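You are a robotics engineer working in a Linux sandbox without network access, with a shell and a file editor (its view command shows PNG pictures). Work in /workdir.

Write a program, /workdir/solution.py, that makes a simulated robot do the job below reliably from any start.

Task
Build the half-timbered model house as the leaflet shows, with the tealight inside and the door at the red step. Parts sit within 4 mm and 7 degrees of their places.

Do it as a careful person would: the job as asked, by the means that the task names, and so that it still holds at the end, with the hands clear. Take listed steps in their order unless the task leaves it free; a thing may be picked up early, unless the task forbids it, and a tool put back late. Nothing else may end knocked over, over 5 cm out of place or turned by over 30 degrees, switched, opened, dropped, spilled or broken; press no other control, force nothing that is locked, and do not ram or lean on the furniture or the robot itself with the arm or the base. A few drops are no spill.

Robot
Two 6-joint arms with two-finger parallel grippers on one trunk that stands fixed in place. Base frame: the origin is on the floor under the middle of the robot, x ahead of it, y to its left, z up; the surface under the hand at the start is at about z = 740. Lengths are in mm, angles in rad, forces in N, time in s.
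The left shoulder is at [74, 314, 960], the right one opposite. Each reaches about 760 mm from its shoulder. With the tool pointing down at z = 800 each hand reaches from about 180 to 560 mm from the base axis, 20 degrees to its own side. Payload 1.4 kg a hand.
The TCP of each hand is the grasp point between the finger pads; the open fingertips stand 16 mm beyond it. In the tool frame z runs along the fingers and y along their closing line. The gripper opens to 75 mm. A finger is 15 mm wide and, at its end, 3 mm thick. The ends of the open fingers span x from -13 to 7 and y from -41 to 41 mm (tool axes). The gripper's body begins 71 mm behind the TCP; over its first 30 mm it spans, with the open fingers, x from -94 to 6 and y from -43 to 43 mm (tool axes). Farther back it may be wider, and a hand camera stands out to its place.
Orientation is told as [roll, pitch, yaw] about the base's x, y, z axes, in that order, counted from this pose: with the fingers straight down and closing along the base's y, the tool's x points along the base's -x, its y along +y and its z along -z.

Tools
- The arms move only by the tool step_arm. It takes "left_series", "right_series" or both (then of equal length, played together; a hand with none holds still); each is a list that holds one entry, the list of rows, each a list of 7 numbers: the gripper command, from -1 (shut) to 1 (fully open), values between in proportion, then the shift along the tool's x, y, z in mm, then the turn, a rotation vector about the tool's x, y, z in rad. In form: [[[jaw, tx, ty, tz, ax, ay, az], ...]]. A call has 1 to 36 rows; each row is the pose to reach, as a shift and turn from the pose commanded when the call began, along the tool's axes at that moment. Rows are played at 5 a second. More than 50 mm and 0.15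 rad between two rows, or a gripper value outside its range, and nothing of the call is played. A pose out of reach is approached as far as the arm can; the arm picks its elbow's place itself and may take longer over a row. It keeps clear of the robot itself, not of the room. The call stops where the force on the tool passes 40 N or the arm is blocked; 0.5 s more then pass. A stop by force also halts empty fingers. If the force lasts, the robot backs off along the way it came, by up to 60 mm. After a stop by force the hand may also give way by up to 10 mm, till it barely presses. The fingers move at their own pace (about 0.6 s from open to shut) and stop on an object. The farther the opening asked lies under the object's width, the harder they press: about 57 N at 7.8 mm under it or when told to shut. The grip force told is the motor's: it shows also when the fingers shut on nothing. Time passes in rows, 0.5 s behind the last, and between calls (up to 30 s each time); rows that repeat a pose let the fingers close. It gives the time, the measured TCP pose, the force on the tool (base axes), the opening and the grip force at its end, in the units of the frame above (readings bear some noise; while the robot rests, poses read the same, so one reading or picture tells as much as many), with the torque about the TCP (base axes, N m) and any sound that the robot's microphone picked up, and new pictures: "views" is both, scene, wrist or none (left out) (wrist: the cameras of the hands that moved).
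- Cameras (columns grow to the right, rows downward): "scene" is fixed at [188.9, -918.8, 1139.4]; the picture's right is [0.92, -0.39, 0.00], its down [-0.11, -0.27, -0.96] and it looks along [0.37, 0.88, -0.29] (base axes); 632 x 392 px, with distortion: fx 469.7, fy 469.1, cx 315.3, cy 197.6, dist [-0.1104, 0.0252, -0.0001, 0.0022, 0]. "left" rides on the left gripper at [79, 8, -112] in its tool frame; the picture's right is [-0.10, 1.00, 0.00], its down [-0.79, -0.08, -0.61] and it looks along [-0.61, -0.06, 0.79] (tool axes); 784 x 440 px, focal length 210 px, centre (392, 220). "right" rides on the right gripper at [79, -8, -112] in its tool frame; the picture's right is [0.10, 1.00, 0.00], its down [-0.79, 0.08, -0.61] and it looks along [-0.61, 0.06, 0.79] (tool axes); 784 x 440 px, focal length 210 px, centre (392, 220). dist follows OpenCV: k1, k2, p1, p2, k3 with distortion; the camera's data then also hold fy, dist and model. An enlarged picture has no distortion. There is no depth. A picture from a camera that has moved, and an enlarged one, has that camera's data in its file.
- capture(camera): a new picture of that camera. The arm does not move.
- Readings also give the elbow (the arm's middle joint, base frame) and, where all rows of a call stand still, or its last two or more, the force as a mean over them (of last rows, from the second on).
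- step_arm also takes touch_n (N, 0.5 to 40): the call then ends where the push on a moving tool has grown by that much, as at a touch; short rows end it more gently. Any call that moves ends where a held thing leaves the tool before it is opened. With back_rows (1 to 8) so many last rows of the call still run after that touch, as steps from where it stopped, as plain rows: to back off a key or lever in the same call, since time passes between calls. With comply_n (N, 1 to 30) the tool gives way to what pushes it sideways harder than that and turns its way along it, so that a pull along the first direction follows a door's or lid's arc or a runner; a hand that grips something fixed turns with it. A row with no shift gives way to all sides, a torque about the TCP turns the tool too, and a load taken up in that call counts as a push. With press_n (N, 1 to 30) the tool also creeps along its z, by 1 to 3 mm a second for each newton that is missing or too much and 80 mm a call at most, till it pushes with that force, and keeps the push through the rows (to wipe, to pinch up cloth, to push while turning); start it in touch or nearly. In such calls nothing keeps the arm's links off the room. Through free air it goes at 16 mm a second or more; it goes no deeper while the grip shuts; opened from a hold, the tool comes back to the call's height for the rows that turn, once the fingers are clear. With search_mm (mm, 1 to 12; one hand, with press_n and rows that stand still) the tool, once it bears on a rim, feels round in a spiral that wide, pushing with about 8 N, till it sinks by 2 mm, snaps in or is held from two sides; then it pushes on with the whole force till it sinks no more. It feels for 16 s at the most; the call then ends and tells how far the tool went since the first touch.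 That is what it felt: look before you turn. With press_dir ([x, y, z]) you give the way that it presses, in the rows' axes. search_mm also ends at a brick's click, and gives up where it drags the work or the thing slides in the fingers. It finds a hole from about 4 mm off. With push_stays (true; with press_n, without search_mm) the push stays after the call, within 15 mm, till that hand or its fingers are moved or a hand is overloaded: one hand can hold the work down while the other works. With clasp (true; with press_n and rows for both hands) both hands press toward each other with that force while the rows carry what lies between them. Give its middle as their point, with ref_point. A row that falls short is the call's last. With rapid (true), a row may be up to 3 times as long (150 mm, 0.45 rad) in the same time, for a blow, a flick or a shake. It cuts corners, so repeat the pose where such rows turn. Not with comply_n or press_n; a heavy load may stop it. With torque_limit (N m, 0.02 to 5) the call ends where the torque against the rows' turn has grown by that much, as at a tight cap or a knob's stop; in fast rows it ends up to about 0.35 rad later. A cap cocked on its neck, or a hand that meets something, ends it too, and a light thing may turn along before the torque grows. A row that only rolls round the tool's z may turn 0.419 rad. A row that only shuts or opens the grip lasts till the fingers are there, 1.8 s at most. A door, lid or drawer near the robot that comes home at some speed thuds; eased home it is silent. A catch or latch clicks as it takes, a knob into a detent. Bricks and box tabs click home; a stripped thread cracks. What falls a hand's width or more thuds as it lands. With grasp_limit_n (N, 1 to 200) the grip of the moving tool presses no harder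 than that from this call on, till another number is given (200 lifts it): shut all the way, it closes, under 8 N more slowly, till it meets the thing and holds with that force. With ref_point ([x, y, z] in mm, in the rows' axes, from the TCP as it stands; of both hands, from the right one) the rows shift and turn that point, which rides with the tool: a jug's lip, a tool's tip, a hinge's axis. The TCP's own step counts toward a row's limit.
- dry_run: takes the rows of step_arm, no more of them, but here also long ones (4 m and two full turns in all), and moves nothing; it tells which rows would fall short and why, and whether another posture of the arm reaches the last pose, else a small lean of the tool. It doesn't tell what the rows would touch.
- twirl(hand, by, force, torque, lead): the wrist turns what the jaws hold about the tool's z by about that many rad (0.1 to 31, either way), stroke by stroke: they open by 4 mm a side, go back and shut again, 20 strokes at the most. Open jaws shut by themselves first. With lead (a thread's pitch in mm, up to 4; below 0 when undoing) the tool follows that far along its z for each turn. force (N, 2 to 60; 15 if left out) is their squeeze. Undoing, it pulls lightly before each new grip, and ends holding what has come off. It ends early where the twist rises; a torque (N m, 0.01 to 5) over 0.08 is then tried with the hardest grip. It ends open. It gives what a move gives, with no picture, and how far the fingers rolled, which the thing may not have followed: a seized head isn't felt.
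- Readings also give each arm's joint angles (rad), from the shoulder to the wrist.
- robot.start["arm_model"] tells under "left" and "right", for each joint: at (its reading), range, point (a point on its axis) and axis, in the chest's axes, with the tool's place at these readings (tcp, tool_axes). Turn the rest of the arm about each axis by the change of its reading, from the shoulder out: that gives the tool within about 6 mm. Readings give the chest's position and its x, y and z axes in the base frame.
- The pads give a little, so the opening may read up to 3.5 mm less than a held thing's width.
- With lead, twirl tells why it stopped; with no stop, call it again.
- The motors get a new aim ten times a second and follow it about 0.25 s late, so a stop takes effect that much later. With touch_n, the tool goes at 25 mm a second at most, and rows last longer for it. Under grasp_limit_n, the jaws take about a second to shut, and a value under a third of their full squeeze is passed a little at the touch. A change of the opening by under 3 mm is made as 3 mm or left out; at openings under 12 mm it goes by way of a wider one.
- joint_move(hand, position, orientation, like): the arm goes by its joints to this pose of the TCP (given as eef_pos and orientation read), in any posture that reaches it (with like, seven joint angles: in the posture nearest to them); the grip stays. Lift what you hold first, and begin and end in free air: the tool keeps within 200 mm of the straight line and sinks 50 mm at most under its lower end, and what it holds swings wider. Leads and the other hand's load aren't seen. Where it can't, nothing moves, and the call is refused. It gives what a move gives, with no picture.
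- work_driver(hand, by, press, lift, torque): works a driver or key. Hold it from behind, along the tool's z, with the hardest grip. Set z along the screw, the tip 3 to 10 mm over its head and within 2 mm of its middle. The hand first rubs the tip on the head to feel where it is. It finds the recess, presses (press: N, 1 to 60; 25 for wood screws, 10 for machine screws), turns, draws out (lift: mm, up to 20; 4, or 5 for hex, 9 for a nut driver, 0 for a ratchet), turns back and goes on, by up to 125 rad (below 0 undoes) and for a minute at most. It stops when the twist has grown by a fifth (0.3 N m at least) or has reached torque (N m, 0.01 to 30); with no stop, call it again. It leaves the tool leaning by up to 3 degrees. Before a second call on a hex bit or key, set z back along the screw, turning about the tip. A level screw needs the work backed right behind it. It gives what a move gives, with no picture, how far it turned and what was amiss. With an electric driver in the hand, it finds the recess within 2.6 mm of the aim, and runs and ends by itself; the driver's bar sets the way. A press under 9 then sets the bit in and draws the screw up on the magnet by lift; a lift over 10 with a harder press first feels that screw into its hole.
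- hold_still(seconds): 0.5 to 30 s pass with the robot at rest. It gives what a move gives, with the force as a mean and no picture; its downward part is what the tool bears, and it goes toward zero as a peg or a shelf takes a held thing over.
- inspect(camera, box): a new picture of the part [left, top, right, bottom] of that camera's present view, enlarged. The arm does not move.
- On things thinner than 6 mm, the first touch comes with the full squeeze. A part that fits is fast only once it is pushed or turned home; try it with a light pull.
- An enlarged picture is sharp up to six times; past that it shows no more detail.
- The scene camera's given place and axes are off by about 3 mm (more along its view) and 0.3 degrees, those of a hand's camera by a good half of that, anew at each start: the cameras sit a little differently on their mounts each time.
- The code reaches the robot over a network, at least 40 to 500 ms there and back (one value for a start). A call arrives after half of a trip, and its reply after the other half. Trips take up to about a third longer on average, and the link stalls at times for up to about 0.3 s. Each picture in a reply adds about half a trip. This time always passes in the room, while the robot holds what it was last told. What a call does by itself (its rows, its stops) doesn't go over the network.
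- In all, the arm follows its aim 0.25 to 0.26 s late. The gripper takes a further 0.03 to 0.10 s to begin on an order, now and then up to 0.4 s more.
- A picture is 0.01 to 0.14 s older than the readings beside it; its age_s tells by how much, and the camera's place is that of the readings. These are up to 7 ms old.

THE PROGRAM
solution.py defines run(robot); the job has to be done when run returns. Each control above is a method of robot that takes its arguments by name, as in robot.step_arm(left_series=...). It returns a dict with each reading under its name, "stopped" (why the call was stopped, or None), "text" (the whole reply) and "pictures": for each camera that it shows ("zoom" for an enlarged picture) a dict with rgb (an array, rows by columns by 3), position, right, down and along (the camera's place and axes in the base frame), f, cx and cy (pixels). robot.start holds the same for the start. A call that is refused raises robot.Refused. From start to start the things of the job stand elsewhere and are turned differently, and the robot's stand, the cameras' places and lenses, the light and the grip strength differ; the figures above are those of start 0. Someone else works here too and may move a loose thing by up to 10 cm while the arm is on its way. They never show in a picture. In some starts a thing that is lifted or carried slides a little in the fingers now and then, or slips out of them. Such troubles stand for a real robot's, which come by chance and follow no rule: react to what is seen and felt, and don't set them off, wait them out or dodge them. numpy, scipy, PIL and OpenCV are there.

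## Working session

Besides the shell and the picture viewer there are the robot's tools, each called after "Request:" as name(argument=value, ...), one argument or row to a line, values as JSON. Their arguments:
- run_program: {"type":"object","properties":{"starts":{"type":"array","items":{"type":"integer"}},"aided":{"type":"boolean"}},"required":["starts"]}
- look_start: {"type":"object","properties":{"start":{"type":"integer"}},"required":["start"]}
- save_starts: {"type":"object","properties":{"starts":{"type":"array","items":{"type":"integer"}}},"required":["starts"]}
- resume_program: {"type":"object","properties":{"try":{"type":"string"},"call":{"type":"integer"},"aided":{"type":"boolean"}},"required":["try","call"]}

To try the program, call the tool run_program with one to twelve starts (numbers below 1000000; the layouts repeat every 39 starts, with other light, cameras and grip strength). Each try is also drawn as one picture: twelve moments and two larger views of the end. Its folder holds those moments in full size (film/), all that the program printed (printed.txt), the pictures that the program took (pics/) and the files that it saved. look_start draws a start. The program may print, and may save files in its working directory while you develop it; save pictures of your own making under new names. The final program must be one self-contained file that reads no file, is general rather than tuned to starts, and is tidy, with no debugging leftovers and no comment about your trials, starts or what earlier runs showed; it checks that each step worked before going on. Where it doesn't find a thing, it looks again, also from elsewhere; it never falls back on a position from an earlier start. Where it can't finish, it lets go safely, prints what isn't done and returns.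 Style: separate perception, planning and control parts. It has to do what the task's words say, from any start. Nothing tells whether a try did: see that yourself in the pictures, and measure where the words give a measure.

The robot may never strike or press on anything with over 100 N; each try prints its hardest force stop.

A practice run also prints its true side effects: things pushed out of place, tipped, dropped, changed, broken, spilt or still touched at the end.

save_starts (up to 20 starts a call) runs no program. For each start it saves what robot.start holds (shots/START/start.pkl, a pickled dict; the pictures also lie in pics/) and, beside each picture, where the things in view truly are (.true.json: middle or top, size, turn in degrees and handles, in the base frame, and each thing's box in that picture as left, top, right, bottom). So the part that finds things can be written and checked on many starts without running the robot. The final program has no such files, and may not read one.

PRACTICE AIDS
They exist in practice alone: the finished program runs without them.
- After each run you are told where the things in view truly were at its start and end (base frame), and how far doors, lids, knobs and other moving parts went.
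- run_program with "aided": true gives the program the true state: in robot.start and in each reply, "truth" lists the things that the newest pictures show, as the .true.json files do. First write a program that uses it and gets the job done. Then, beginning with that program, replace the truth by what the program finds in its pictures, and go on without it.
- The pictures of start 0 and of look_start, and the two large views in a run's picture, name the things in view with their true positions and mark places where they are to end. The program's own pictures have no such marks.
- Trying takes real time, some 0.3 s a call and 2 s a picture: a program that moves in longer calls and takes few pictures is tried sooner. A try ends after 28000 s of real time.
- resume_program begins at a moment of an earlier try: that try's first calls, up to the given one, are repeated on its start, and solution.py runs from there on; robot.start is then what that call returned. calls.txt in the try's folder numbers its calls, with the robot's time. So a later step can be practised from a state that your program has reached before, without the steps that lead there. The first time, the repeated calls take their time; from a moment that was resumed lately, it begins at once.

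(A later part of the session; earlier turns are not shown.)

```bash
cd /workdir && cat src/70_skills.py src/80_job.py; cat dev/hook.py dev/lenient.py dev/plan.py dev/all.sh build.sh
```

```text
# ======================================================================
# Control: taking a part, setting it into its place, and checking both
# ======================================================================

SURVEY_POSES = [(-3 * DEG, 270, 1015), (25 * DEG, 370, 1105)]  # lean, reach and height of the tools
LOOSE_KINDS = (PLINTH, PANEL_RACK, POST_RACK, FRAME, ROOF, ROOF, GABLE, GABLE, RIDGE, CHIMNEY, TEALIGHT)
UNSEEN = pose((0, 0, -5000))
IN_RACK = spread(0.4, 0.4, 0.2, 1 * DEG, 1 * DEG, 2 * DEG)
SEATED = spread(0.4, 0.4, 0.15, 0.3 * DEG, 0.3 * DEG, 1.5 * DEG)
GENTLE_GRIP, FULL_GRIP = 15, 200
PLINTH_DRAG = 9.0


def sliding(thing, shift, turn):
    """The doubt that comes of sliding over the table, in the thing's axes."""
    axes = adjoint(pose(rotation=thing.pose[:3, :3].T))
    return axes @ spread(shift, shift, 0, 0, 0, turn) @ axes.T


def between_pads(thing, shift, turn, across=0.0, tilt=0.0):
    """The doubt that comes of sliding between the fingers, in the thing's axes."""
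    axes = adjoint(inverse(thing.place) @ pose((0, 0, PAD)))
    return axes @ spread(shift, across, shift, tilt, turn, tilt) @ axes.T


def corners_of(thing):
    return apply(thing.pose, thing.kind.hull.corners)


def base_of(thing):
    """The thing that stands on the table, with this one on it."""
    return thing if thing.support is None else base_of(thing.support)


def misplacement(thing, goal):
    """How far the middle of a thing lies from that of its goal, and how far it is turned."""
    middle = pose(thing.kind.shape.middle)
    distance, angle = min((gap(thing.pose @ middle, each.pose @ middle) for each in goal.variants(thing.kind)),
                          key=lambda each: each[1])
    if thing.kind is TEALIGHT:
        angle = np.arccos(min(1.0, thing.pose[:3, 2] @ goal.pose[:3, 2]))
    return distance, angle


class Builder:
    def __init__(self, robot):
        self.world = world = World()
        self.sight = Sight(world)
        self.arms = {hand: Arm(robot, world, hand) for hand in map(world.add_hand, ("left", "right"))}
        self.cameras = {hand: Camera(robot, world, hand) for hand in world.hands}
        self.planner = self.plinth = self.working = None
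        for kind in LOOSE_KINDS:
            thing = world.add_thing(kind, None, UNSEEN, ON_TABLE)
            for racked, place in RACKED.get(kind, ()):
                world.add_thing(racked, thing, place, IN_RACK)
        self.plinth = world.things[0]

    # ---- looking ----

    def survey(self):
        """Finds the kit on the table."""
        views = []
        for lean, reach, height in SURVEY_POSES:
            for hand, arm in self.arms.items():
                tool = pose(arm_base(hand.side) * [1, 1, 0] + (reach, 0, height), rot_y(-lean) @ FINGERS_DOWN)
                arm.travel([hand.joints, joints_for(tool, hand.side)])
                views.append(self.cameras[hand].wide_view())
        for thing in self.world.things:
            if thing.support is None:
                self.sight.find(views, thing)
        self.planner = Planner(self.world, Ground(self.sight, views))
        self.planner.waiting = {hand: hand.joints for hand in self.world.hands}

    def other(self, hand):
        return self.world.hands[1 - self.world.hands.index(hand)]

    def locate(self, hand, thing):
        """Measures a thing that the hand is about to work on; searches around it where it has gone."""
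        base = base_of(thing)
        points = corners_of(thing) if base is thing else np.vstack([corners_of(thing), corners_of(base)])
        view = self.cameras[hand].view_of(points, 20)
        before = thing.pose
        if not self.sight.follow(view, base, sliding(base, 10, 7 * DEG)):
            self.search(base, [self.cameras[hand].wide_view()])
            raise Trouble(f"the {base.kind.name} wasn't in its place")
        if base is not thing and not self.sight.refine(view, thing):
            raise Trouble(f"the {thing.kind.name} isn't in its place")
        if gap(before, thing.pose)[0] > 12 or gap(before, thing.pose)[1] > 10 * DEG:
            raise Trouble(f"the {base.kind.name} has been moved")

    def search(self, thing, views):
        """Looks for a thing near where it was, and then from elsewhere."""
        was = thing.pose[:3, 3]
        if self.sight.find(views, thing, lambda spots: np.linalg.norm(spots - was[:2], axis=1) < 150):
            return True
        return False

    def sight_work(self, hand, thing, goal, close):
        """Measures a held part against the place where it goes, with both cameras."""
        foot = thing.kind.hull.corners[thing.kind.hull.corners[:, 2] < 20]
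        points = np.vstack([apply(thing.pose, foot if close else thing.kind.hull.corners),
                            apply(goal.pose @ pose((0, 0, goal.depth)), foot)])
        if goal.support is not None and not close:
            points = np.vstack([points, corners_of(goal.support)])
        found = []
        for each in (hand, self.other(hand)):
            if each is not hand and goal.support is not self.plinth:
                break
            view = self.cameras[each].view_of(points if each is hand else np.vstack([points, corners_of(self.plinth)]),
                                              35 if close and each is hand else 10)
            if goal.support is not None:
                if self.sight.follow(view, goal.support, sliding(goal.support, 8, 5 * DEG)) is False and each is hand:
                    raise Trouble(f"the {goal.support.kind.name} isn't in its place")
            found.append(self.sight.follow(view, thing, between_pads(thing, 4, 8 * DEG)))
        if not any(found):
            raise Trouble(f"the {thing.kind.name} doesn't show in the hand")

    # ---- moving ----

    def held(self, hand):
        return next(iter(self.world.riders(hand)), None)

    def go_to(self, hand, joints, opening=None):
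        movers = hand_bodies(hand.opening) + ([] if opening is None else hand_bodies(opening)[:2])
        movers += [(thing.kind.hull, thing.place) for thing in self.world.riders(hand)]
        room = self.planner.room(hand, other_joints=self.other(hand).joints)
        corners, _ = room.route(hand.joints, joints, cover_of(movers))
        self.arms[hand].travel(corners, opening)

    def make_way(self, hand):
        """Sends the other hand to wait and watch."""
        other = self.other(hand)
        if np.abs(other.joints - self.planner.waiting[other]).max() > 0.1:
            self.go_to(other, self.planner.waiting[other], FULL_OPENING)
        self.working = hand

    def choose_waiting(self, house):
        for hand in self.world.hands:
            joints = waiting_joints(self.planner.room(hand), house)
            self.planner.waiting[hand] = self.planner.waiting[hand] if joints is None else joints

    def reach_for(self, hand, thing, station, approach):
        """Brings the open fingers around a thing."""
        arm = self.arms[hand]
        self.make_way(hand)
        self.go_to(hand, joints_for(shifted(thing.pose @ station, approach.corners[-1]), hand.side), approach.opening)
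        self.locate(hand, thing)
        above = shifted(thing.pose @ station, approach.corners[-1])
        arm.glide(above, shifted(thing.pose @ station, unit(approach.corners[-1]) * 6))
        self.locate(hand, thing)
        arm.settle(thing.pose @ station, within=2.0, tries=2)

    def slide(self, plan):
        """Draws the plinth toward its site, and looks where it has got to."""
        hand, arm, plinth = plan.hand, self.arms[plan.hand], self.plinth
        self.reach_for(hand, plinth, plan.station, plan.approach)
        arm.press([shifted(plinth.pose @ plan.station, -UP)] * 4, [-2 * UP] * 4)
        arm.set_jaw(0, grasp_limit_n=FULL_GRIP)
        if abs(hand.opening - RING_WIDTH) < 5:
            self.world.hand_over(plinth, hand)
            arm.haul(plan.path @ inverse(plinth.place), PLINTH_DRAG, 90, 3.0)
            arm.relax()
            place = flat_pose(*plinth.pose[:2, 3], TABLE_Z, yaw_of(plinth.pose))
            self.world.reset(plinth, None, place, sliding(plinth, 4, 4 * DEG) + spread(0, 0, 0.3, 0.1 * DEG, 0.1 * DEG, 0))
        arm.relax()
        arm.set_jaw(plan.approach.opening)
        arm.glide(shifted(hand.pose, 45 * UP))
        view = self.cameras[hand].wide_view()
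        if not self.sight.follow(view, plinth, sliding(plinth, 6, 10 * DEG)):
            self.search(plinth, [view])

    def take(self, thing, taking):
        """Grips a part and lifts it into free air."""
        hand, arm = taking.hand, self.arms[taking.hand]
        self.reach_for(hand, thing, taking.station, taking.approach)
        arm.set_jaw(0, grasp_limit_n=GENTLE_GRIP if thing.kind is TEALIGHT else FULL_GRIP)
        if not taking.width - 5.5 < hand.opening < taking.width + 3:
            arm.set_jaw(taking.approach.opening)
            arm.glide(shifted(hand.pose, taking.approach.corners[-1]))
            self.world.loosen(base_of(thing), sliding(base_of(thing), 4, 4 * DEG))
            raise Trouble(f"the fingers missed the {thing.kind.name}")
        if thing.support is not None:
            self.world.loosen(thing.support, sliding(thing.support, 1.0, 0.5 * DEG))
        self.world.hand_over(thing, hand)
        self.centre_in_hand(thing, taking)
        arm.glide(*(shifted(hand.pose, corner) for corner in taking.lift.corners))
        self.check_grip(hand, taking.width)

    def centre_in_hand(self, thing, taking):
        """The closing fingers have centred the part and set it square between them."""
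        slack = gap(taking.grip, taking.station)[1] > 1e-3
        if slack:
            thing.place = inverse(taking.grip) @ taking.station @ thing.place
        self.world.loosen(thing, between_pads(thing, 2.5 if slack else 0.7, (4 if slack else 1) * DEG, 5, 5 * DEG))
        information = np.linalg.inv(between_pads(thing, 300, 3, 0.3, 0.5 * DEG))
        self.world.absorb(thing, taking.hand, inverse(taking.grip), information)

    def check_grip(self, hand, width):
        if hand.opening < width - 5.5 or hand.opening < 1.0:
            raise Trouble("the part has left the fingers")

    def set_down(self, thing, setting, width):
        """Carries a held part to its goal and lets it go there."""
        hand, goal, arm = setting.hand, setting.goal, self.arms[setting.hand]
        self.go_to(hand, joints_for(shifted(goal.pose @ inverse(thing.place), setting.entry.corners[-1]), hand.side))
        self.check_grip(hand, width)
        self.sight_work(hand, thing, goal, False)
        if not self.insert(hand, thing, goal, setting.entry):
            raise Trouble(f"the {thing.kind.name} doesn't go into its place")
        arm.relax()
        arm.set_jaw(setting.retreat.opening)
        self.world.hand_over(thing, goal.support)
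        arm.glide(shifted(hand.pose, setting.retreat.corners[-1]))
        self.confirm(hand, thing, goal)

    def insert(self, hand, thing, goal, entry):
        """Lowers a held part into its seat, dabbing until it finds the way in; tells whether it is home."""
        arm, foot = self.arms[hand], (0, 0, thing.kind.hull.low[2])
        aside = np.zeros(3)  # what is added to x, y and yaw

        def tool_at(height):
            return goal.pose @ flat_pose(*aside[:2], height, aside[2]) @ inverse(thing.place)

        def offset():
            return inverse(goal.pose) @ thing.pose

        def press(heights, forces):
            arm.press([tool_at(height) for height in heights], np.outer(forces, -goal.pose[:3, 2]), apply(thing.place, foot))
            self.world.loosen(thing, between_pads(thing, 0.2, 0.3 * DEG))
            if goal.support is not None:
                self.world.loosen(goal.support, sliding(goal.support, 0.2, 0.1 * DEG))

        if goal.depth > 50:
            arm.settle(shifted(tool_at(0), entry.corners[-1]), apply(thing.place, foot), 1.5)
        arm.settle(tool_at(goal.depth + 2 * ENTRY_GAP), apply(thing.place, foot), tries=1)
        if goal.support is None:
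            press(np.linspace(4, -1, 6), np.linspace(0, 1.5, 6))
            return True
        rng = np.random.default_rng(0)
        entered = max(goal.depth - 3.8, 2.0)
        for attempt in range(14):
            self.sight_work(hand, thing, goal, True)
            if attempt:
                miss = np.r_[offset()[:2, 3], yaw_of(offset())]
                aside[:] = 0.8 * aside - 0.4 * miss.clip(-2, 2) + rng.normal(size=3) * (1, 1, 0.01) * min(0.1 * attempt, 0.8)
            press(goal.depth + np.array([3.5, 3.5, 3.5, 2.5, 1.5, 0.5, -0.5, -1.5, -2, -2, -2, -2]), [0] * 8 + [0.7, 1.4, 2, 2.5])
            while offset()[2, 3] <= entered:
                before = offset()[2, 3]
                aside[:] = 0
                press(np.linspace(before, max(before - 22, 0), 8), [2.0 if before > 22 else 4.0] * 8)
                if offset()[2, 3] < 2 and before < 22:
                    return True
                if offset()[2, 3] > before - 1:
                    break
        return False

    def confirm(self, hand, thing, goal):
        """Looks whether a part that was let go stands at its goal."""
        self.world.loosen(thing, spread([1.0] * 3, [1.5 * DEG] * 3))
        if goal.support is None:
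            place = flat_pose(*thing.pose[:2, 3], goal.pose[2, 3], yaw_of(thing.pose))
            self.world.reset(thing, None, place, sliding(thing, 2, 2 * DEG) + spread(0, 0, 0.3, 0.1 * DEG, 0.1 * DEG, 0))
            return
        found = []
        for each in (hand, self.other(hand)) if goal.final else (hand,):
            view = self.cameras[each].view_of(np.vstack([corners_of(thing), corners_of(goal.support)]))
            self.sight.follow(view, goal.support, sliding(goal.support, 8, 5 * DEG))
            found.append(self.sight.follow(view, thing, spread([3] * 3, [5 * DEG] * 3)))
        distance, angle = misplacement(thing, goal)
        if not any(found) or distance > 2.8 or angle > 6 * DEG:
            raise Trouble(f"the {thing.kind.name} stands {distance:.1f} mm and {angle / DEG:.0f} degrees off")
        self.world.absorb(thing, goal.support, goal.place, np.linalg.inv(SEATED))
        thing.built = goal.final
# ======================================================================
# The job
# ======================================================================


def build_parts(builder, kind, places):
    """Builds in all parts of one kind; gives the number that are left."""
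    goals = [Goal(builder.plinth, place, kind.depth, True) for place in places]
    for _ in range(2 * len(goals) + 3):
        if not goals:
            break
        things = [thing for thing in builder.world.things if thing.kind is kind and not thing.built]
        thing, goal, transfer = builder.planner.next_transfer(things, goals)
        if transfer is None:
            break
        try:
            builder.take(thing, transfer.taking)
            builder.set_down(thing, transfer.setting, transfer.taking.width)
        except Trouble as trouble:
            print(trouble)
            if builder.held(transfer.taking.hand):
                break
        if thing.built:
            goals.remove(goal)
    return len(goals)


def run(robot):
    cv2.setNumThreads(1)
    builder = Builder(robot)
    builder.survey()
    for _ in range(4):
        plan = plan_slide(builder.planner, builder.plinth, LEAFLET)
        builder.choose_waiting(builder.plinth.pose if plan is None else plan.path[-1])
        if plan is None:
            break
        try:
            builder.slide(plan)
        except Trouble as trouble:
            print(trouble)
    for step in LEAFLET:
        for kind in dict.fromkeys(kind for kind, _ in step):
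            if build_parts(builder, kind, [place for each, place in step if each is kind]):
                print(f"Not done: the {kind.name}, and all that follows it.")
                return
# ---------------- development only: logging ----------------
import pickle as _pickle, time as _time, traceback as _tb, os as _os, builtins as _bi
class _P(_pickle.Pickler):
    def persistent_id(s,o): return o.name if isinstance(o,Kind) else '#'+o.__name__ if isinstance(o,type) and o.__module__==Kind.__module__ else None
class _Dev: t=0.0; n=0; pics=0; calls=[]; builder=None; out=None; snap=True; truth=None; said=[]
def _tr(*a):
    _Dev.out.write(f'{_Dev.t:6.1f} c{_Dev.n:<4d}'+' '.join(str(x) for x in a)+'\n'); _Dev.out.flush()
def print(*a): _tr('PRINT',*a); _Dev.said.append(f'{_Dev.t:.0f}s '+' '.join(map(str,a)))
def _v(x,d=1): return '['+' '.join(f'{a:.{d}f}' for a in x)+']'
def _tw(T): t=pose_twist(T); return _v(t[:3])+_v(t[3:]/DEG)
def _f(p): return '(%.0f,%.0f,%.0f y%.0f)'%(*p[:3,3],yaw_of(p)/DEG)
class _Proxy:
    def __init__(s,r): s._r=r; s.start=r.start; s.Refused=r.Refused
    def __getattr__(s,name):
        def call(**k):
            try: r=getattr(s._r,name)(**k)
            except s.Refused as e: _tr('REFUSED',name,e); raise
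            _Dev.n+=1; _Dev.t=r.get('time_s',_Dev.t)
            if r.get('truth'): _Dev.truth=r['truth']
            if r.get('stopped'): _tr('STOPPED',r['stopped'])
            snd=[l for l in r.get('text','').split('\n') if 'sound' in l.lower() or 'heard' in l.lower()]
            if snd: _tr('SOUND',snd)
            if name=='inspect': _Dev.last=r['pictures']['zoom']
            _Dev.calls.append(dict(n=_Dev.n,name=name,args=k,reply={a:b for a,b in r.items() if a!='pictures'}))
            return r
        return call
def _wrap(cls,name,before=None,after=None):
    f=getattr(cls,name)
    def g(*a,**k):
        if before: before(*a,**k)
        r=f(*a,**k)
        if after: after(r,*a,**k)
        return r
    setattr(cls,name,g)
def _snap(v,c,box):
    _Dev.pics+=1
    if _Dev.snap:
        _os.makedirs('snap',exist_ok=True); d=dict(_Dev.last); d['rgb']=cv2.imencode('.png',d['rgb'],[cv2.IMWRITE_PNG_COMPRESSION,1])[1]
        with open(f'snap/{_Dev.n:04d}.pkl','wb') as f: _P(f).dump((c.world,c.hand.name,d,_Dev.truth))
    _tr('  view',c.hand.name,f'zoom {v.picture.f/210:.1f}')
_wrap(Camera,'view',after=_snap)
_wrap(Arm,'play',after=lambda r,a,*x,**k:_Dev.calls[-1].update(side=a.hand.name,command=joints_for(a.command,a.hand.side),read=a.hand.read_joints,true=a.hand.joints,sag=a.sag))
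def _fit(fit,s,v,t,cov=None):
    if s.world.hands[0].tint is not None and _Dev.builder.planner is not None:
        _tr(f'    fit {t.kind.name} q{fit.quality:.2f} n{fit.count}',_tw(inverse(t.pose)@v.hand.camera.pose@fit.place),'' if cov is None else 'wide')
_wrap(Sight,'fit',after=_fit)
_wrap(Arm,'settle',after=lambda r,a,tool,point=(0,0,0),*x,**k:_tr('  settle miss',_v(apply(a.hand.pose,point)-apply(tool,point)),_v(rot_log(a.hand.pose[:3,:3]@tool[:3,:3].T)/DEG),'sag',_v(a.sag)))
def _pressed(r,a,tools,force,*x,**k):
    t=_Dev.builder.held(a.hand); rep=_Dev.calls[-1]['reply']
    _tr('  press',len(tools),_tw(inverse(_Dev.goal.pose)@t.pose) if t else '','F',rep[a.hand.name+'_force'],'w',a.hand.opening); _Dev.calls[-1]['press']=force
_wrap(Arm,'press',after=_pressed)
_wrap(Arm,'set_jaw',after=lambda r,a,o,**k:_tr('  jaw',f'{o:.0f} ->',a.hand.opening,'grip',_Dev.calls[-1]['reply'].get(a.hand.name+'_grasp_force')))
_wrap(Arm,'glide',after=lambda r,a,*t,**k:_tr('  glide miss',_v(a.hand.pose[:3,3]-t[-1][:3,3]),'w',a.hand.opening))
_wrap(Arm,'travel',after=lambda r,a,c,*x,**k:_tr('  travel',a.hand.name,len(c),_v(a.hand.pose[:3,3],0),'w',a.hand.opening))
_wrap(Room,'route',after=lambda r,*a:r[1]>0 and _tr('  ROUTE DIP',r[1]))
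_wrap(Builder,'__init__',after=lambda r,b,robot:setattr(_Dev,'builder',b))
def _surveyed(r,b):
    _tr('SURVEY',*[t.kind.name[:6]+_f(t.pose) for t in b.world.things if t.support is None])
    g=b.planner.ground; o,g.outlooks=g.outlooks,None
    with open('world.pkl','wb') as f: _P(f).dump((b.world,g))
    g.outlooks=o
_wrap(Builder,'survey',after=_surveyed)
_wrap(Builder,'slide',before=lambda b,p:_tr('SLIDE',p.hand.name,_f(p.path[0]),_f(p.path[-1])),after=lambda r,b,p:_tr('SLID',_f(b.plinth.pose)))
_wrap(Builder,'take',before=lambda b,t,k:_tr('TAKE',t.kind.name,k.hand.name,_f(t.pose),f'cost {k.cost:.1f} lean {np.arccos(-(t.pose@k.station)[2,2])/DEG:.0f} slack {gap(k.grip,k.station)[1]/DEG:.0f}','grip',_v(apply(k.grip,(0,0,PAD))),f'cpu {_time.process_time():.0f}'))
def _set(b,t,s,*a): _Dev.goal=s.goal; _tr('SET',t.kind.name,_f(s.goal.pose),f'cost {s.cost:.1f}','' if s.goal.final else 'REST')
_wrap(Builder,'set_down',before=_set)
_wrap(Builder,'sight_work',after=lambda r,b,h,t,g,*a:_tr('  work',_tw(inverse(g.pose)@t.pose),'sd',_v(np.sqrt(np.diag(b.world.doubt(t,g.support)))*[1,1,1,57,57,57],2)))
_wrap(Builder,'confirm',after=lambda r,b,h,t,g:_tr('DONE',t.kind.name,_tw(inverse(g.pose)@t.pose)))
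_run=run
def run(robot):
    _Dev.out=open('trace.txt','w')
    try: _run(_Proxy(robot))
    except Exception: _tr(_tb.format_exc()); _Dev.said.append(_tb.format_exc()[-400:])
    finally:
        _pickle.dump(_Dev.calls,open('calls.pkl','wb'))
        b=_Dev.builder; _tr('END'); _bi.print(f'built {sum(t.built for t in b.world.things)} t {_Dev.t:.0f} pics {_Dev.pics} cpu {_time.process_time():.0f}',' | '.join(_Dev.said)[-600:])
_confirm=Builder.confirm
def _c(b,hand,thing,goal):
    try: _confirm(b,hand,thing,goal)
    except Trouble as t:
        _tr('CONFIRM FAILED',t,_tw(inverse(goal.pose)@thing.pose)); _Dev.said.append(f'{_Dev.t:.0f}s '+str(t)[4:])
        if misplacement(thing,goal)[0]>9: raise
        b.world.reset(thing,goal.support,goal.place,SEATED); thing.built=goal.final
Builder.confirm=_c
exec(open('/workdir/dev/surv.py').read().split("if __name__")[0])
KINDS={k.name:k for k in globals().values() if isinstance(k,Kind)}
class P(pickle.Pickler):
    def persistent_id(s,o): return o.name if isinstance(o,Kind) else '#'+o.__name__ if isinstance(o,type) and o.__module__==Kind.__module__ else None
class U(pickle.Unpickler):
    def persistent_load(s,n): return globals()[n[1:]] if n[0]=='#' else KINDS[n]
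def world(s):
    f=f'/workdir/cache/w{s}.pkl'
    if not os.path.exists(f):
        W,V=load(s); S,out=survey(W,V); G=Ground(S,V); G.outlooks=None; P(open(f,'wb')).dump((W,G))
    W,G=U(open(f,"rb")).load()
    for t in W.things: t.__dict__.pop("built",0); t.seat=None
    return W,G
def lean(T): return np.arccos(-T[2,2])/DEG
def dry(s,verbose=True):
    W,G=world(s); PL=Planner(W,G); plinth=W.things[0]; t0=time.time()
    for h in W.hands: PL.waiting[h]=np.array([-.8,0,1.4,1.4,1.57,0])
    f=lambda p:'(%d,%d,%d)'%(p[0,3],p[1,3],yaw_of(p)/DEG); p0=plinth.pose; rng=np.random.default_rng(s); acts=''
    def shove(sh):
        tw=pose_twist(sh.path[-1]); sh.thing.place=sh.thing.pose@twist_pose(tw*np.r_[1+rng.normal(size=2)*.1,0,0,0,1+rng.normal()*.15])
        if verbose: print('  shove',sh.thing.kind.name,sh.hand.name,f(sh.thing.pose),'lean %.0f'%lean(sh.tools[0]),'top' if sh.on_top else '')
    for _ in range(14):
        mv,site=plan_site(PL,plinth)
        if verbose: print('site',f(site),f'{time.time()-t0:.1f}')
        if mv is None: break
        if isinstance(mv,Shove): shove(mv); acts+=mv.hand.name[0]
        else: mv.thing.place=mv.setting.goal.place; acts+='['+mv.thing.kind.name[:2]+']'
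    txt=f'{s}: {f(p0)}->{f(plinth.pose)} {acts} {time.time()-t0:.0f}s |'
    for h in W.hands:
        q=waiting_joints(PL.room(h),plinth.pose); PL.waiting[h]=q; W.take_readings(h,q,75)
        if verbose: print(q,h.pose[:3,3],h.camera.pose[:3,3])
    bad=0
    for step in LEAFLET:
        for kind in dict.fromkeys(k for k,_ in step):
            goals=[Goal(plinth,pl,kind.depth,True) for k,pl in step if k is kind]
            for tries in range(3*len(goals)+3):
                things=[t for t in W.things if t.kind is kind and not t.built]
                if not things or not goals: break
                t1=time.time(); thing,goal,tr=PL.next_transfer(things,goals)
                if tr is None or tr.taking.cost>5:
                    sh=next(filter(None,(plan_fetch(PL,t) for t in (things if tr is None else [thing]))),None)
                    if sh: shove(sh); txt+=f" {kind.name[:2]}-{'top' if sh.on_top else 'shove'}"; continue
                if tr is None:
                    if verbose:
                        P(open(f'/tmp/fail{s}.pkl','wb')).dump((W,G,[PL.waiting[h] for h in W.hands],W.things.index(things[0]),goals[0].place))
                        for t in things:
                            for tk in PL.takings(t):
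                                ok=np.flatnonzero(np.isfinite(tk.costs)); good=[k for k in ok[:80] if np.isfinite(tk.check(k).cost)]
                                print('  FAIL',kind.name,f(t.pose),tk.room.hand.name,'rough',len(ok),'approach',sum(np.isfinite(x.approach.cost) for x in tk.checked.values()),'good',[(int(k),round(tk.costs[k],1)) for k in good][:6],end=' ')
                                for g in goals:
                                    S=Settings(tk.room,kind,g); ok=np.argwhere(np.isfinite(S.costs))[:80]; good=[int(k) for u,k in ok if np.isfinite(S.check(u,k).cost)]
                                    print('set',len(ok),sum(np.isfinite(x.entry.cost) for x in S.checked.values()),good[:8],end=' ')
                                print()
                    txt+=f' **{kind.name} {[f(t.pose) for t in things]}**'; bad+=1
                    for t,g in zip(things,goals): t.support,t.place,t.seat=plinth,g.place,g
                    break
                tk,st=tr.taking,tr.setting; h=tk.hand
                a=joints_for(shifted(thing.pose@tk.station,tk.approach.corners[-1]),h.side)
                r1,d1=PL.room(h).route(h.joints,a,cover_of(hand_bodies(tk.approach.opening)))
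                b=joints_for(shifted(thing.pose@tk.station,tk.lift.corners[-1]),h.side); c=joints_for(shifted(st.goal.pose@tk.grip,st.entry.corners[-1]),h.side)
                r2,d2=PL.room(h,[thing]).route(b,c,cover_of(hand_bodies(tk.width)+[(kind.hull,inverse(tk.grip))]))
                slack=gap(tk.grip,tk.station)[1]/DEG
                if verbose: print(f'{kind.name:14s}{h.name:6s}{f(thing.pose):18s}-> {f(st.goal.pose):18s} cost {tk.cost:.1f}+{st.cost:.1f} lean {lean(thing.pose@tk.station):.0f}/{lean(st.goal.pose@tk.grip):.0f} slack {slack:.0f} routes {len(r1)},{len(r2)} dip {d1:.0f},{d2:.0f} {time.time()-t1:.1f}s', '' if st.goal.final else 'REST')
                txt+=f" {kind.name[:2]}{'' if st.goal.final else '>'}{h.name[0].upper()}{tr.cost:.0f}"+(f'~{slack:.0f}' if slack>1 else '')+(f'!{max(d1,d2):.0f}' if max(d1,d2)>3 else '')
                thing.support,thing.place=st.goal.support,st.goal.place
                W.take_readings(h,joints_for(shifted(st.goal.pose@tk.grip,st.retreat.corners[-1]),h.side),75)
                if st.goal.final: thing.seat=st.goal; goals.remove(goal)
    print(txt,f'{time.time()-t0:.0f}s',flush=True)
if __name__=='__main__':
    for s in sys.argv[1:]: s=="-" or dry(int(s),len(sys.argv)==2)
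#!/bin/bash
# dev/all.sh N...: planning dry runs, only the notable items
cd /workdir; a=(); b=(); i=0; for s in "$@"; do ((i++%2)) && b+=($s) || a+=($s); done
(python3 dev/plan.py ${a[@]} - > /tmp/pa.txt 2>&1 & python3 dev/plan.py ${b[@]} - > /tmp/pb.txt 2>&1; wait)
cat /tmp/pa.txt /tmp/pb.txt | sort -n | sed -E 's/ [a-z]{2}[LR][0-3]( |$)/ /g;s/ [a-z]{2}[LR][0-3]( |$)/ /g;s/ [a-z]{2}[LR][0-3]( |$)/ /g;s/ [0-9.]+s \|/ |/' | cut -c1-220
#!/bin/bash
# ./build.sh [extra dev files...]  -> solution.py
cd /workdir; : > solution.py; first=1
for f in src/*.py "$@"; do [ $first = 1 ] || printf '\n\n' >> solution.py; first=0; cat $f >> solution.py; done
python3 -m py_compile solution.py
```

```bash
cd /workdir && cat dev/mock.py dev/new.py dev/snap.py dev/multi.py dev/stat.py dev/calls.py dev/ed.py; ls runs cache
```

```text
"""kinematic stand-in for the robot: python3 dev/mock.py LAYOUT [event=callno ...]"""
import os; os.environ['OPENBLAS_NUM_THREADS']='1'
exec(open('/workdir/dev/plan.py').read().split("def lean")[0])
class Mock:
    class Refused(Exception): pass
    def __init__(s,n,events={}):
        W,G=world(n); s.rng=np.random.default_rng(n); s.t=0; s.events=events; s.grabs=0
        s.things=W.things; s.plinth=W.things[0]
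        for t in s.things:
            if t.support is None: t.place=flat_pose(*t.pose[:2,3],TABLE_Z+t.kind.stand,yaw_of(t.pose))
        s.h={h.name:h for h in W.hands}; s.mount={}; s.cmd={}; s.held={}
        for h in W.hands:
            h.errors[-6:]=0; s.mount[h.name]=h.camera.place@twist_pose(s.rng.normal(size=6)*[1,1,1,.002,.002,.002]); h.read_joints=np.array([-.5,.1,1.6,1.4,1.57,-.5]); h.update(); s.cmd[h.name]=forward(h.read_joints,h.side); h.opening=75.
        s.start=s.reply(); s.start['pictures']={n:s.render(n,[0,0,784,440]) for n in s.h}
    def reply(s,stopped=None):
        r=dict(stopped=stopped,text='',time_s=s.t)
        for n,h in s.h.items():
            T=forward(h.read_joints,h.side); r[n+'_eef_pos']=T[:3,3].tolist(); r[n+'_orientation']=Rotation.from_matrix(T[:3,:3]@FINGERS_DOWN).as_euler('xyz').tolist(); r[n+'_width']=round(h.opening,1); r[n+'_force']=[0,0,0]
        return r
    def render(s,n,box):
        h=s.h[n]; z=784/(box[2]-box[0]); f=210*z; c=(np.array([392,220])-box[:2])*z; cam=h.camera.pose; back=inverse(cam); K=2
        im=np.full((440*K,784*K,3),140,np.uint8); D=np.zeros((440*K,784*K),np.float32)
        bodies=[(t.kind.shape,t.pose) for t in s.things]+[(sh,o.pose@p) for o in s.h.values() for sh,p in hand_bodies(o.opening) if sh is not CAMERA_MOUNT or o is not h]+[(TOP,np.eye(4))]
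        for sh,p in bodies:
            T=back@p
            for so in sh.solids:
                P=apply(T,so.corners)
                for face,pl in zip(so.faces,so.planes):
                    nrm=T[:3,:3]@pl[:3]; d=nrm@P[face[0]]
                    if d>=0: continue
                    Q=P[face]
                    if Q[:,2].max()<5: continue
                    if Q[:,2].min()<5:
                        R=[]
                        for a,b in zip(Q,np.roll(Q,-1,0)):
                            if a[2]>=5: R.append(a)
                            if (a[2]>=5)!=(b[2]>=5): R.append(a+(b-a)*(5-a[2])/(b[2]-a[2]))
                        Q=np.array(R)
                    u=(f*Q[:,:2]/Q[:,2:]+c)*K-.5; lo=np.maximum(np.floor(u.min(0)),0).astype(int); hi=np.minimum(np.ceil(u.max(0))+1,(784*K,440*K)).astype(int)
                    if (hi<=lo).any(): continue
                    X=np.arange(lo[0],hi[0],dtype=np.float32)[None]; Y=np.arange(lo[1],hi[1],dtype=np.float32)[:,None]
                    e=np.roll(u,-1,0)-u; sg=np.sign((u[:,0]*e[:,1]-u[:,1]*e[:,0]).sum()); m=True
                    for a,b in zip(u.astype(np.float32),(e*sg).astype(np.float32)): m=m&(b[0]*(Y-a[1])>=b[1]*(X-a[0]))
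                    w=np.float32(nrm/d); inv=(w[0]*((X+.5)/K-np.float32(c[0]))/f+w[2])+w[1]*((Y+.5)/K-np.float32(c[1]))/f
                    Dv=D[lo[1]:hi[1],lo[0]:hi[0]]; m&=inv>Dv; Dv[m]=inv[m]
                    im[lo[1]:hi[1],lo[0]:hi[0]][m]=np.array(list(COLOURS.values())[so.colour])*(.78+.25*(p[:3,:3]@pl[:3])@[.4,.25,.88])
        told=forward(h.read_joints,h.side)@s.mount[n]
        return dict(rgb=cv2.resize(im,(784,440),interpolation=cv2.INTER_AREA),f=f,cx=c[0],cy=c[1],position=told[:3,3],right=told[:3,0],down=told[:3,1],along=told[:3,2])
    def inspect(s,camera,box): s.t+=.4; return dict(pictures=dict(zoom=s.render(camera,np.array(box,float))),text='',stopped=None)
    def joint_move(s,hand,position,orientation):
        s.cmd[hand]=pose(position,Rotation.from_euler('xyz',orientation).as_matrix()@FINGERS_DOWN); s.t+=1; return s.reply()
    def seats(s,t):
        out=[(s.plinth,pl@tu) for st in LEAFLET for k,pl in st if k is t.kind for tu in k.turns]
        return out+[(r,pl@pose(rotation=rot_z(a*np.pi/2))) for r in s.things for k,pl in RACKED.get(r.kind,()) if k.depth==t.kind.depth for a in range(4)]
    def let_go(s,n,rest=None):
        t=s.held.pop(n); T=t.pose
        for sup,pl in s.seats(t) if rest is None else ():
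            d,a=gap(T,sup.pose@pl)
            if d<9 and a<20*DEG: t.support,t.place=sup,pl; return
        t.support,t.place=None,flat_pose(*T[:2,3],0,yaw_of(T))@(pose((0,0,TABLE_Z+t.kind.stand)) if rest is None else rest)
    def step_arm(s,**k):
        n='left' if 'left_series' in k else 'right'; h=s.h[n]; rows=np.array(k[n+'_series'][0]); assert len(rows)<=36; last=c0=s.cmd[n]
        for r in rows:
            T=c0@twist_pose(r[1:]); d,a=gap(last,T); assert d<=50 and a<=.15 and abs(r[0])<=1,(d,a,r); last=T
        s.cmd[n]=T; h.read_joints=joints_for(T,h.side)+s.rng.normal(size=6)*.0007; h.update(); s.t+=.8+.2*len(rows); want=(rows[-1,0]+1)*37.5
        if n in s.held:
            t=s.held[n]; s.moves+=1
            if want>h.opening: s.let_go(n); h.opening=want
            else:
                ev=s.events.get(f'g{s.grabs}m{s.moves}')
                if ev=='slide': t.place=pose((0,0,PAD))@twist_pose(np.array([2,0,3,0,.12,0]))@pose((0,0,-PAD))@t.place
                if ev=='drop':
                    R=[r for r in rests_of(t.kind)] if 'rests_of' in globals() else [None]
                    s.let_go(n,R[s.rng.integers(len(R))]); t.place=shifted(t.place,(0,-170*np.sign(t.place[1,3]-50) if np.hypot(*(t.pose-s.plinth.pose)[:2,3])<170 else 0,0)); h.opening=0; return s.reply('the held thing left the tool')
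                low=max([-(inverse(sup.pose@pl)@t.pose)[2,3] for sup,pl in s.seats(t) if gap(t.pose,sup.pose@pl)[0]<40 and gap(t.pose,sup.pose@pl)[1]<.4]+[TABLE_Z+t.kind.stand-t.pose[2,3] if t.kind.stand!=10 else 0])
                if low>0:
                    nr=t.pose[:3,2]; Jn=tool_jacobian(h.joints,h.side).T@np.r_[nr,np.cross(t.pose[:3,3]-h.pose[:3,3],nr)]; h.read_joints=h.read_joints+Jn/STIFFNESS*low/(Jn@(Jn/STIFFNESS)); h.update()
        elif want<1 and h.opening>1:
            h.opening=0; best=None
            for t in s.things:
                T=inverse(h.pose)@t.pose
                if np.linalg.norm(T[:3,3])>130: continue
                for pt,ang,w,_ in t.kind.holds or ([((0,0,BOARD_Z+9),None,RING_WIDTH,0)] if t is s.plinth else []):
                    d=apply(T,pt)-(0,0,PAD); ax=np.array([0,1.,0]) if ang is None else T[:3,:3]@(ang if np.ndim(ang) else [np.cos(ang),np.sin(ang),0])
                    c=np.linalg.norm(d)+8*(1-abs(ax[1]))
                    if c<12 and (best is None or c<best[0]): best=c,t,T,d,ax*np.sign(ax[1]),w
            if best:
                c,t,T,d,ax,w=best; cr=np.cross(ax,[0,1,0]); t.support=h; t.place=shifted(turned_about(T,d+(0,0,PAD),rot_exp(unit(cr)*np.arcsin(np.linalg.norm(cr)))),(0,-d[1],0)); s.held[n]=t; h.opening=w-1.5; s.grabs+=1; s.moves=0
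                ev=s.events.get(f'g{s.grabs}')
                if ev: o=s.things[int(ev)]; o.place=shifted(turned_about(o.place,o.place[:3,3],rot_z(.3)),(-30,45,0))
        else: h.opening=want
        return s.reply()
TOP=Shape([block(150,990,-620,730,700,740,TABLE)])
if __name__=='__main__':
    exec(open('/workdir/dev/hook.py').read()); _Dev.snap='snap' in sys.argv
    n=int(sys.argv[1]); os.makedirs(f'/workdir/mock/{n}',exist_ok=True); os.chdir(f'/workdir/mock/{n}')
    m=Mock(n,dict(a.split('=') for a in sys.argv[2:] if '=' in a)); run(m)
    _bi.print('truly on plinth:',sum(t.support is m.plinth for t in m.things))
import os; os.environ['OPENBLAS_NUM_THREADS']='1'
import sys,pickle,glob,time,json
import numpy as np; np.set_printoptions(suppress=True,linewidth=180,precision=2)
for f in sorted(glob.glob('/workdir/src/*.py')): exec(compile(open(f).read(),f,'exec'))
def show(pic,sc=1):
    im=cv2.resize(pic.rgb[...,::-1],None,fx=sc,fy=sc,interpolation=cv2.INTER_CUBIC); return (255*(im/255.)**0.7).astype(np.uint8)
def draw(im,e,sc=1):
    if e is None: return im
    for p,k in zip(e.pixels,getattr(e,'match',np.ones(len(e.pixels)))):
        cv2.circle(im,tuple(int(v) for v in np.rint(((p+.5)*sc-.5)*8)),5,(0,255,0) if k>.5 else (255,0,255),-1,cv2.LINE_AA,3)
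    return im
def tile(ims,cols,out='v/m.png',sc=1):
    h=max(i.shape[0] for i in ims); w=max(i.shape[1] for i in ims)
    M=np.zeros((-(-len(ims)//cols)*h,cols*w,3),np.uint8)
    for k,i in enumerate(ims): M[k//cols*h:k//cols*h+i.shape[0],k%cols*w:k%cols*w+i.shape[1]]=i
    cv2.imwrite('/workdir/'+out,M if sc==1 else cv2.resize(M,None,fx=sc,fy=sc,interpolation=cv2.INTER_AREA))
cv2.setNumThreads(1)
exec(open('/workdir/dev/plan.py').read().split("def lean")[0])
def snap(run,n):
    W,name,d,truth=U(open(f'/workdir/runs/{run}/snap/{n:04d}.pkl','rb')).load()
    d['rgb']=cv2.imdecode(d['rgb'],1); h=[h for h in W.hands if h.name==name][0]
    return W,h,View(Picture(d),h),truth
def wire(im,v,W,things=None,col=(0,255,255),sc=1):
    S=Sight(W); cam=v.hand.camera
    for t in things or W.things:
        e=Edges(v.picture,Group([(t.kind.shape,np.eye(4))]),inverse(cam.pose)@t.pose,S.bodies(cam,[t])+[(TABLE_TOP,inverse(cam.pose))],900)
        for p in e.pixels: cv2.circle(im,tuple(int(a) for a in np.rint(((p+.5)*sc-.5)*8)),4,col,-1,cv2.LINE_AA,3)
    return im
if __name__=='__main__':
    ims=[]; run=sys.argv[1]
    for a in sys.argv[2:]:
        raw=a.endswith('r'); n=int(a.rstrip('r')); W,h,v,tr=snap(run,n); im=show(v.picture)
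        if not raw: wire(im,v,W)
        cv2.putText(im,f'{n}',(5,20),0,.7,(255,255,255),2); ims.append(im)
    tile(ims,2)
exec(open('/workdir/dev/snap.py').read().split("if __name__")[0])
ims=[]
for a in sys.argv[1:]:
    run,a=a.split(':'); run=run.replace('/','_start')
    for x in a.split(','):
        raw=x.endswith('r'); n=int(x.rstrip('r')); W,h,v,tr=snap(run,n); im=show(v.picture)
        if not raw: wire(im,v,W)
        cv2.putText(im,f'{run[-2:]}:{n}',(5,20),0,.7,(255,255,255),2); ims.append(im)
tile(ims,2)
import sys,re,glob
for f in sorted(sum([glob.glob(f'/workdir/runs/{a}/trace.txt') for a in sys.argv[1:]],[])):
    out=[];n=0
    for l in open(f):
        if ' SET ' in l: name=l.split('SET ')[1][:5].strip(); n=0; rest='R' if 'REST' in l else ''
        elif 'press 12' in l: n+=1
        elif ' DONE ' in l: out.append(f'{name}{rest}{n}')
        elif 'CONFIRM FAILED' in l: out.append(f'{name}{n}!')
    print(f.split('/')[-2],' '.join(out))
import sys,pickle,numpy as np
np.set_printoptions(suppress=True,linewidth=200)
C=pickle.load(open(f'/workdir/runs/{sys.argv[1]}/calls.pkl','rb')); a,b=map(int,sys.argv[2:4])
f=lambda v,d=0:'['+' '.join(f'{x:.{d}f}' for x in v)+']'
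for c in C:
    if a<=c['n']<=b and 'side' in c:
        r=c['reply']; n=c['side']; print(c['n'],n[0],len(c['args'].get(n+'_series',[[]])[0]),f(r[n+'_eef_pos'],1),'F',f(r[n+'_force'],1),'w',r[n+'_width'],'q',f(c['read'],2),'cmd-read',f((c['command']-c['read'])*1e3),'sag',f(c['sag'],1),'P' if 'press' in c else '')
def edit(f,*pairs):
    f='/workdir/'+f; s=open(f).read()
    for a,b in pairs:
        assert s.count(a)==1,(f,a,s.count(a))
        s=s.replace(a,b)
    open(f,'w').write(s)
def swap(f,start,end,new):
    """replaces from the line holding start up to (not including) the line holding end"""
    f='/workdir/'+f; s=open(f).read(); assert s.count(start)==1,(start,s.count(start)); i=s.rfind('\n',0,s.index(start))+1
    j=len(s) if end is None else s.rfind('\n',0,s.index(end,i+len(start)))+1
    open(f,'w').write(s[:i]+new+s[j:])
cache:
w0.pkl
w1.pkl
w10.pkl
w11.pkl
w12.pkl
w13.pkl
w14.pkl
w15.pkl
w16.pkl
w17.pkl
w18.pkl
w19.pkl
w2.pkl
w20.pkl
w21.pkl
w22.pkl
w23.pkl
w24.pkl
w25.pkl
w3.pkl
w4.pkl
w5.pkl
w6.pkl
w7.pkl
w8.pkl
w9.pkl

runs:
002_start1
004_start0
005_start0
006_start0
007_start0
008_start0
009_start0
009_start1
009_start2
010_start0
010_start1
010_start10
010_start11
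010_start2
010_start3
010_start4
010_start5
010_start6
010_start7
010_start8
010_start9
011_start0
011_start5
012_start12
012_start13
012_start14
012_start15
012_start16
012_start17
012_start18
012_start19
013_start12
013_start13
013_start14
013_start15
014_start14
014_start15
015_start16
015_start17
015_start18
015_start19
015_start20
015_start21
015_start22
015_start23
015_start24
015_start25
```

```bash
cd /workdir && ls runs/015_start22 runs/015_start22/film | head -40; grep -n "SET\|DONE\|PRINT\|CONFIRM\|TAKE" runs/015_start22/trace.txt | tail -32 | cut -c1-170
```

```text
runs/015_start22:
calls.pkl
calls.txt
film
film.png
pics
printed.txt
snap
solution.py
trace.txt
world.pkl

runs/015_start22/film:
00_0s.png
01_38s.png
02_63s.png
03_105s.png
04_157s.png
05_223s.png
06_275s.png
07_384s.png
08_536s.png
09_701s.png
10_780s.png
11_899s.png
526: 401.8 c219 DONE plaster panel [-0.5 1.2 0.1][0.4 0.1 0.2]
527: 401.8 c219 TAKE brick panel left (475,213,743 y-79) cost 0.3 lean 20 slack 0 grip [0.0 0.0 62.0] cpu 44
541: 416.8 c226 SET brick panel (237,-21,764 y-109) cost 0.1 
584: 452.2 c245 DONE brick panel [-0.5 -0.4 0.2][0.1 -0.3 0.3]
585: 452.2 c245 TAKE brick panel left (495,108,743 y-79) cost 0.3 lean 20 slack 0 grip [0.0 0.0 62.0] cpu 49
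599: 468.8 c253 SET brick panel (379,-70,764 y-109) cost 0.6 
641: 500.2 c271 DONE brick panel [-0.5 -0.4 -0.0][0.0 0.1 0.1]
642: 500.2 c271 TAKE window panel right (405,89,743 y-79) cost 0.3 lean 20 slack 0 grip [0.0 0.0 62.0] cpu 53
657: 521.7 c279 SET window panel (327,-101,765 y161) cost 0.2 
699: 553.9 c296 DONE window panel [0.5 0.7 0.1][0.1 -0.0 -0.2]
700: 553.9 c296 TAKE door panel left (384,195,743 y-79) cost 0.3 lean 20 slack 0 grip [0.0 0.0 62.0] cpu 58
715: 572.8 c304 SET door panel (255,-77,765 y-19) cost 0.3 
757: 601.5 c320 DONE door panel [-0.5 1.0 0.1][0.5 0.2 0.8]
758: 601.5 c320 TAKE timber frame right (327,-379,740 y112) cost 0.1 lean 0 slack 0 grip [0.0 0.0 11.5] cpu 64
771: 618.9 c328 SET timber frame (306,-45,842 y161) cost 0.1 
810: 639.6 c341 DONE timber frame [0.9 -0.3 0.3][0.1 -0.1 -0.1]
811: 639.6 c341 TAKE gable right (413,-529,740 y100) cost 0.2 lean 10 slack 0 grip [0.0 0.0 50.0] cpu 69
823: 655.9 c348 SET gable (377,-68,857 y161) cost 0.1 
862: 677.3 c361 DONE gable [-0.0 -0.1 0.2][-0.1 -0.2 -0.5]
863: 677.3 c361 TAKE gable right (604,-446,740 y164) cost 4.3 lean 40 slack 30 grip [0.0 0.0 50.0] cpu 75
875: 695.7 c369 SET gable (235,-19,857 y161) cost 0.2 
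914: 719.0 c382 DONE gable [-0.1 0.3 0.1][0.3 -0.1 2.1]
915: 719.0 c382 TAKE ridge beam right (582,14,746 y73) cost 0.8 lean 40 slack 0 grip [0.0 0.0 12.0] cpu 80
927: 736.8 c390 SET ridge beam (306,-43,923 y-19) cost 0.3 
967: 761.2 c404 CONFIRM FAILED the ridge beam stands 3.0 mm and 1 degrees off [-1.9 0.5 2.5][0.1 1.2 0.7]
968: 761.2 c404 TAKE roof half right (664,-212,745 y-81) cost 1.0 lean 30 slack 0 grip [0.0 -4.7 19.0] cpu 87
980: 780.0 c412 SET roof half (416,-504,746 y-149) cost 0.1 REST
990: 793.1 c419 DONE roof half [-0.4 -2.5 0.0][0.0 0.0 0.4]
991: 793.1 c419 TAKE roof half right (415,-502,746 y-149) cost 0.1 lean 10 slack 0 grip [0.0 -4.7 16.5] cpu 88
1003: 807.4 c427 SET roof half (292,-81,899 y-19) cost 0.2 
1185: 898.4 c473 PRINT the roof half doesn't go into its place
1186: 898.4 c473 PRINT Not done: the roof half, and all that follows it.
```

View /workdir/start0/pics/000_scene.png

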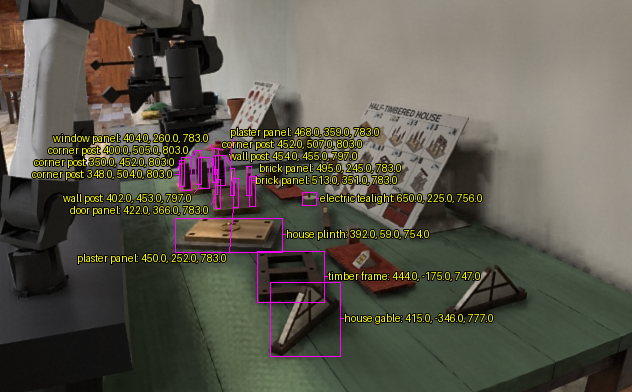

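```bash
cd /workdir && cat /tmp/j.py; python3 /tmp/j.py 'runs/01[345]*' 2>&1 | cut -c1-200 | tail -30; grep -h "STOPPED\|SOUND" runs/01[345]*/trace.txt | cut -c1-200
```

```text
import pickle,sys,glob,numpy as np
for d in sorted(glob.glob(sys.argv[1])):
    try: C=pickle.load(open(d+'/calls.pkl','rb'))
    except Exception as e: continue
    seen={}; t=0; out=[]
    for c in C:
        t=c['reply'].get('time_s',t)
        for x in c['reply'].get('truth') or []:
            k=x['name'] if 'name' in x else None
            p=np.array(x['centre']); L=seen.setdefault(k,[])
            if p[2]>770 or 'post' in k or 'panel' in k and 'rack' not in k: continue
            if not any(np.linalg.norm(p-q)<12 for q in L):
                L.append(p); 
                if t>25: out.append(f'{t:.0f}s {k} {p.round().astype(int).tolist()}')
    print(d[-7:],out[:9])
start12 ['79s house plinth [338, 15, 754]']
start13 []
start14 []
start15 ['73s house plinth [454, 14, 754]']
start16 ['42s house plinth [331, -24, 754]']
start17 ['39s house plinth [381, 21, 754]']
start18 ['35s house plinth [448, 97, 754]', '45s electric tealight [605, 433, 756]', '61s electric tealight [601, 433, 770]']
start19 ['38s house plinth [318, -19, 754]', '64s house plinth [332, -33, 754]']
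start20 ['36s house plinth [488, -67, 754]']
start21 ['40s electric tealight [659, 160, 769]']
start22 ['38s house plinth [317, -47, 754]', '619s timber frame [332, -377, 761]']
start23 ['34s house plinth [433, -11, 754]']
start24 ['38s house plinth [383, 145, 754]', '44s house plinth [446, 128, 754]']
start25 ['39s house plinth [362, 39, 754]', '41s house plinth [338, 51, 754]', '64s house plinth [338, 73, 754]']
  44.1 c20  STOPPED stopped in row 4 (right hand): the held thing left the tool; the commanded pose is now the measured one
  39.4 c19  STOPPED stopped in row 34 (right hand): the held thing left the tool; the commanded pose is now the measured one
  36.3 c20  STOPPED stopped in row 10 (right hand): the held thing left the tool; the commanded pose is now the measured one
  38.3 c19  STOPPED stopped in row 9 (left hand): the held thing left the tool; the commanded pose is now the measured one
  44.2 c22  STOPPED stopped in row 6 (left hand): the held thing left the tool; the commanded pose is now the measured one
  64.1 c34  STOPPED stopped in row 14 (left hand): the held thing left the tool; the commanded pose is now the measured one
```

```bash
cd /workdir && grep "PRINT" runs/01[345]*/trace.txt | sed 's/runs.//;s/.trace.txt//' | cut -c1-130; cat runs/015_start24/printed.txt | cut -c1-300 | head -20
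```

```text
013_start12:  53.4 c25  PRINT the plinth wasn't in its place
013_start12:  83.5 c39  PRINT the plinth wasn't in its place
013_start12: 110.6 c52  PRINT the plinth has been moved
013_start12: 156.4 c75  PRINT the tealight stands 5.3 mm and 0 degrees off
013_start12: 252.1 c123 PRINT the corner post stands 9.8 mm and 1 degrees off
013_start12: 305.3 c149 PRINT the corner post isn't in its place
013_start12: 307.6 c151 PRINT the corner post isn't in its place
013_start12: 309.7 c153 PRINT the corner post isn't in its place
013_start12: 311.9 c155 PRINT the corner post isn't in its place
013_start12: 314.2 c157 PRINT the corner post isn't in its place
013_start12: 316.4 c159 PRINT the corner post isn't in its place
013_start12: 318.5 c161 PRINT the corner post isn't in its place
013_start12: 320.6 c163 PRINT the corner post isn't in its place
013_start12: 322.8 c165 PRINT the corner post isn't in its place
013_start12: 322.8 c165 PRINT Not done: the corner post, and all that follows it.
013_start13:  75.7 c47  PRINT the tealight stands 7.4 mm and 2 degrees off
013_start13: 183.4 c113 PRINT the corner post stands 10.7 mm and 2 degrees off
013_start13: 266.6 c162 PRINT the corner post stands 12.4 mm and 12 degrees off
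013_start13: 266.6 c162 PRINT Not done: the corner post, and all that follows it.
013_start14: 105.0 c57  PRINT the corner post stands 4.1 mm and 1 degrees off
013_start14: 150.8 c81  PRINT the corner post stands 4.8 mm and 1 degrees off
013_start14: 263.3 c140 PRINT the corner post stands 6.6 mm and 1 degrees off
013_start14: 263.3 c140 PRINT Not done: the corner post, and all that follows it.
013_start15:  42.9 c24  PRINT the plinth has been moved
013_start15:  60.1 c36  PRINT the plinth has been moved
013_start15:  76.8 c48  PRINT the plinth has been moved
013_start15: 293.4 c172 PRINT Not done: the wall post, and all that follows it.
015_start16:  44.1 c20  PRINT the right arm stopped: stopped in row 4 (right hand): the held thing left the tool; the commanded po
015_start16:  53.8 c25  PRINT the tealight wasn't in its place
015_start16:  53.8 c25  PRINT Not done: the tealight, and all that follows it.
015_start17:  39.4 c19  PRINT the right arm stopped: stopped in row 34 (right hand): the held thing left the tool; the commanded p
015_start17:  64.5 c30  PRINT the left arm stopped: out of reach
015_start17:  64.5 c30  PRINT Not done: the tealight, and all that follows it.
015_start18:  45.3 c27  PRINT the tealight wasn't in its place
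015_start18: 864.2 c491 PRINT the ridge beam doesn't go into its place
015_start18: 864.2 c491 PRINT Not done: the ridge beam, and all that follows it.
015_start19: 544.8 c287 PRINT the brick panel isn't in its place
015_start19: 547.0 c289 PRINT the brick panel isn't in its place
015_start19: 551.5 c293 PRINT the brick panel isn't in its place
015_start19: 556.4 c297 PRINT the brick panel isn't in its place
015_start19: 561.5 c301 PRINT the brick panel isn't in its place
015_start19: 566.4 c305 PRINT the brick panel isn't in its place
015_start19: 568.7 c307 PRINT the brick panel isn't in its place
015_start19: 568.7 c307 PRINT Not done: the brick panel, and all that follows it.
015_start20:  36.3 c20  PRINT the right arm stopped: stopped in row 10 (right hand): the held thing left the tool; the commanded p
015_start20:  45.6 c25  PRINT the tealight wasn't in its place
015_start20:  45.6 c25  PRINT Not done: the tealight, and all that follows it.
015_start21: 138.2 c67  PRINT the plinth isn't in its place
015_start21: 138.2 c67  PRINT Not done: the corner post, and all that follows it.
015_start22:  52.7 c27  PRINT the tealight has been moved
015_start22: 898.4 c473 PRINT the roof half doesn't go into its place
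015_start22: 898.4 c473 PRINT Not done: the roof half, and all that follows it.
015_start23: 287.6 c172 PRINT Not done: the plaster panel, and all that follows it.
015_start24:  38.3 c19  PRINT the left arm stopped: stopped in row 9 (left hand): the held thing left the tool; the commanded pose
015_start24:  44.2 c22  PRINT the left arm stopped: stopped in row 6 (left hand): the held thing left the tool; the commanded pose
015_start24:  44.2 c22  PRINT Not done: the tealight, and all that follows it.
015_start25:  64.1 c34  PRINT the left arm stopped: stopped in row 14 (left hand): the held thing left the tool; the commanded pos
015_start25:  88.3 c46  PRINT the plinth isn't in its place
015_start25:  88.3 c46  PRINT Not done: the tealight, and all that follows it.
built 0 t 44 pics 6 cpu 8 38s the left arm stopped: stopped in row 9 (left hand): the held thing left the tool; the commanded pose is now the measured one | 44s the left arm stopped: stopped in row 6 (left hand): the held thing left the tool; the commanded pose is now the measured one | 44s Not done
```

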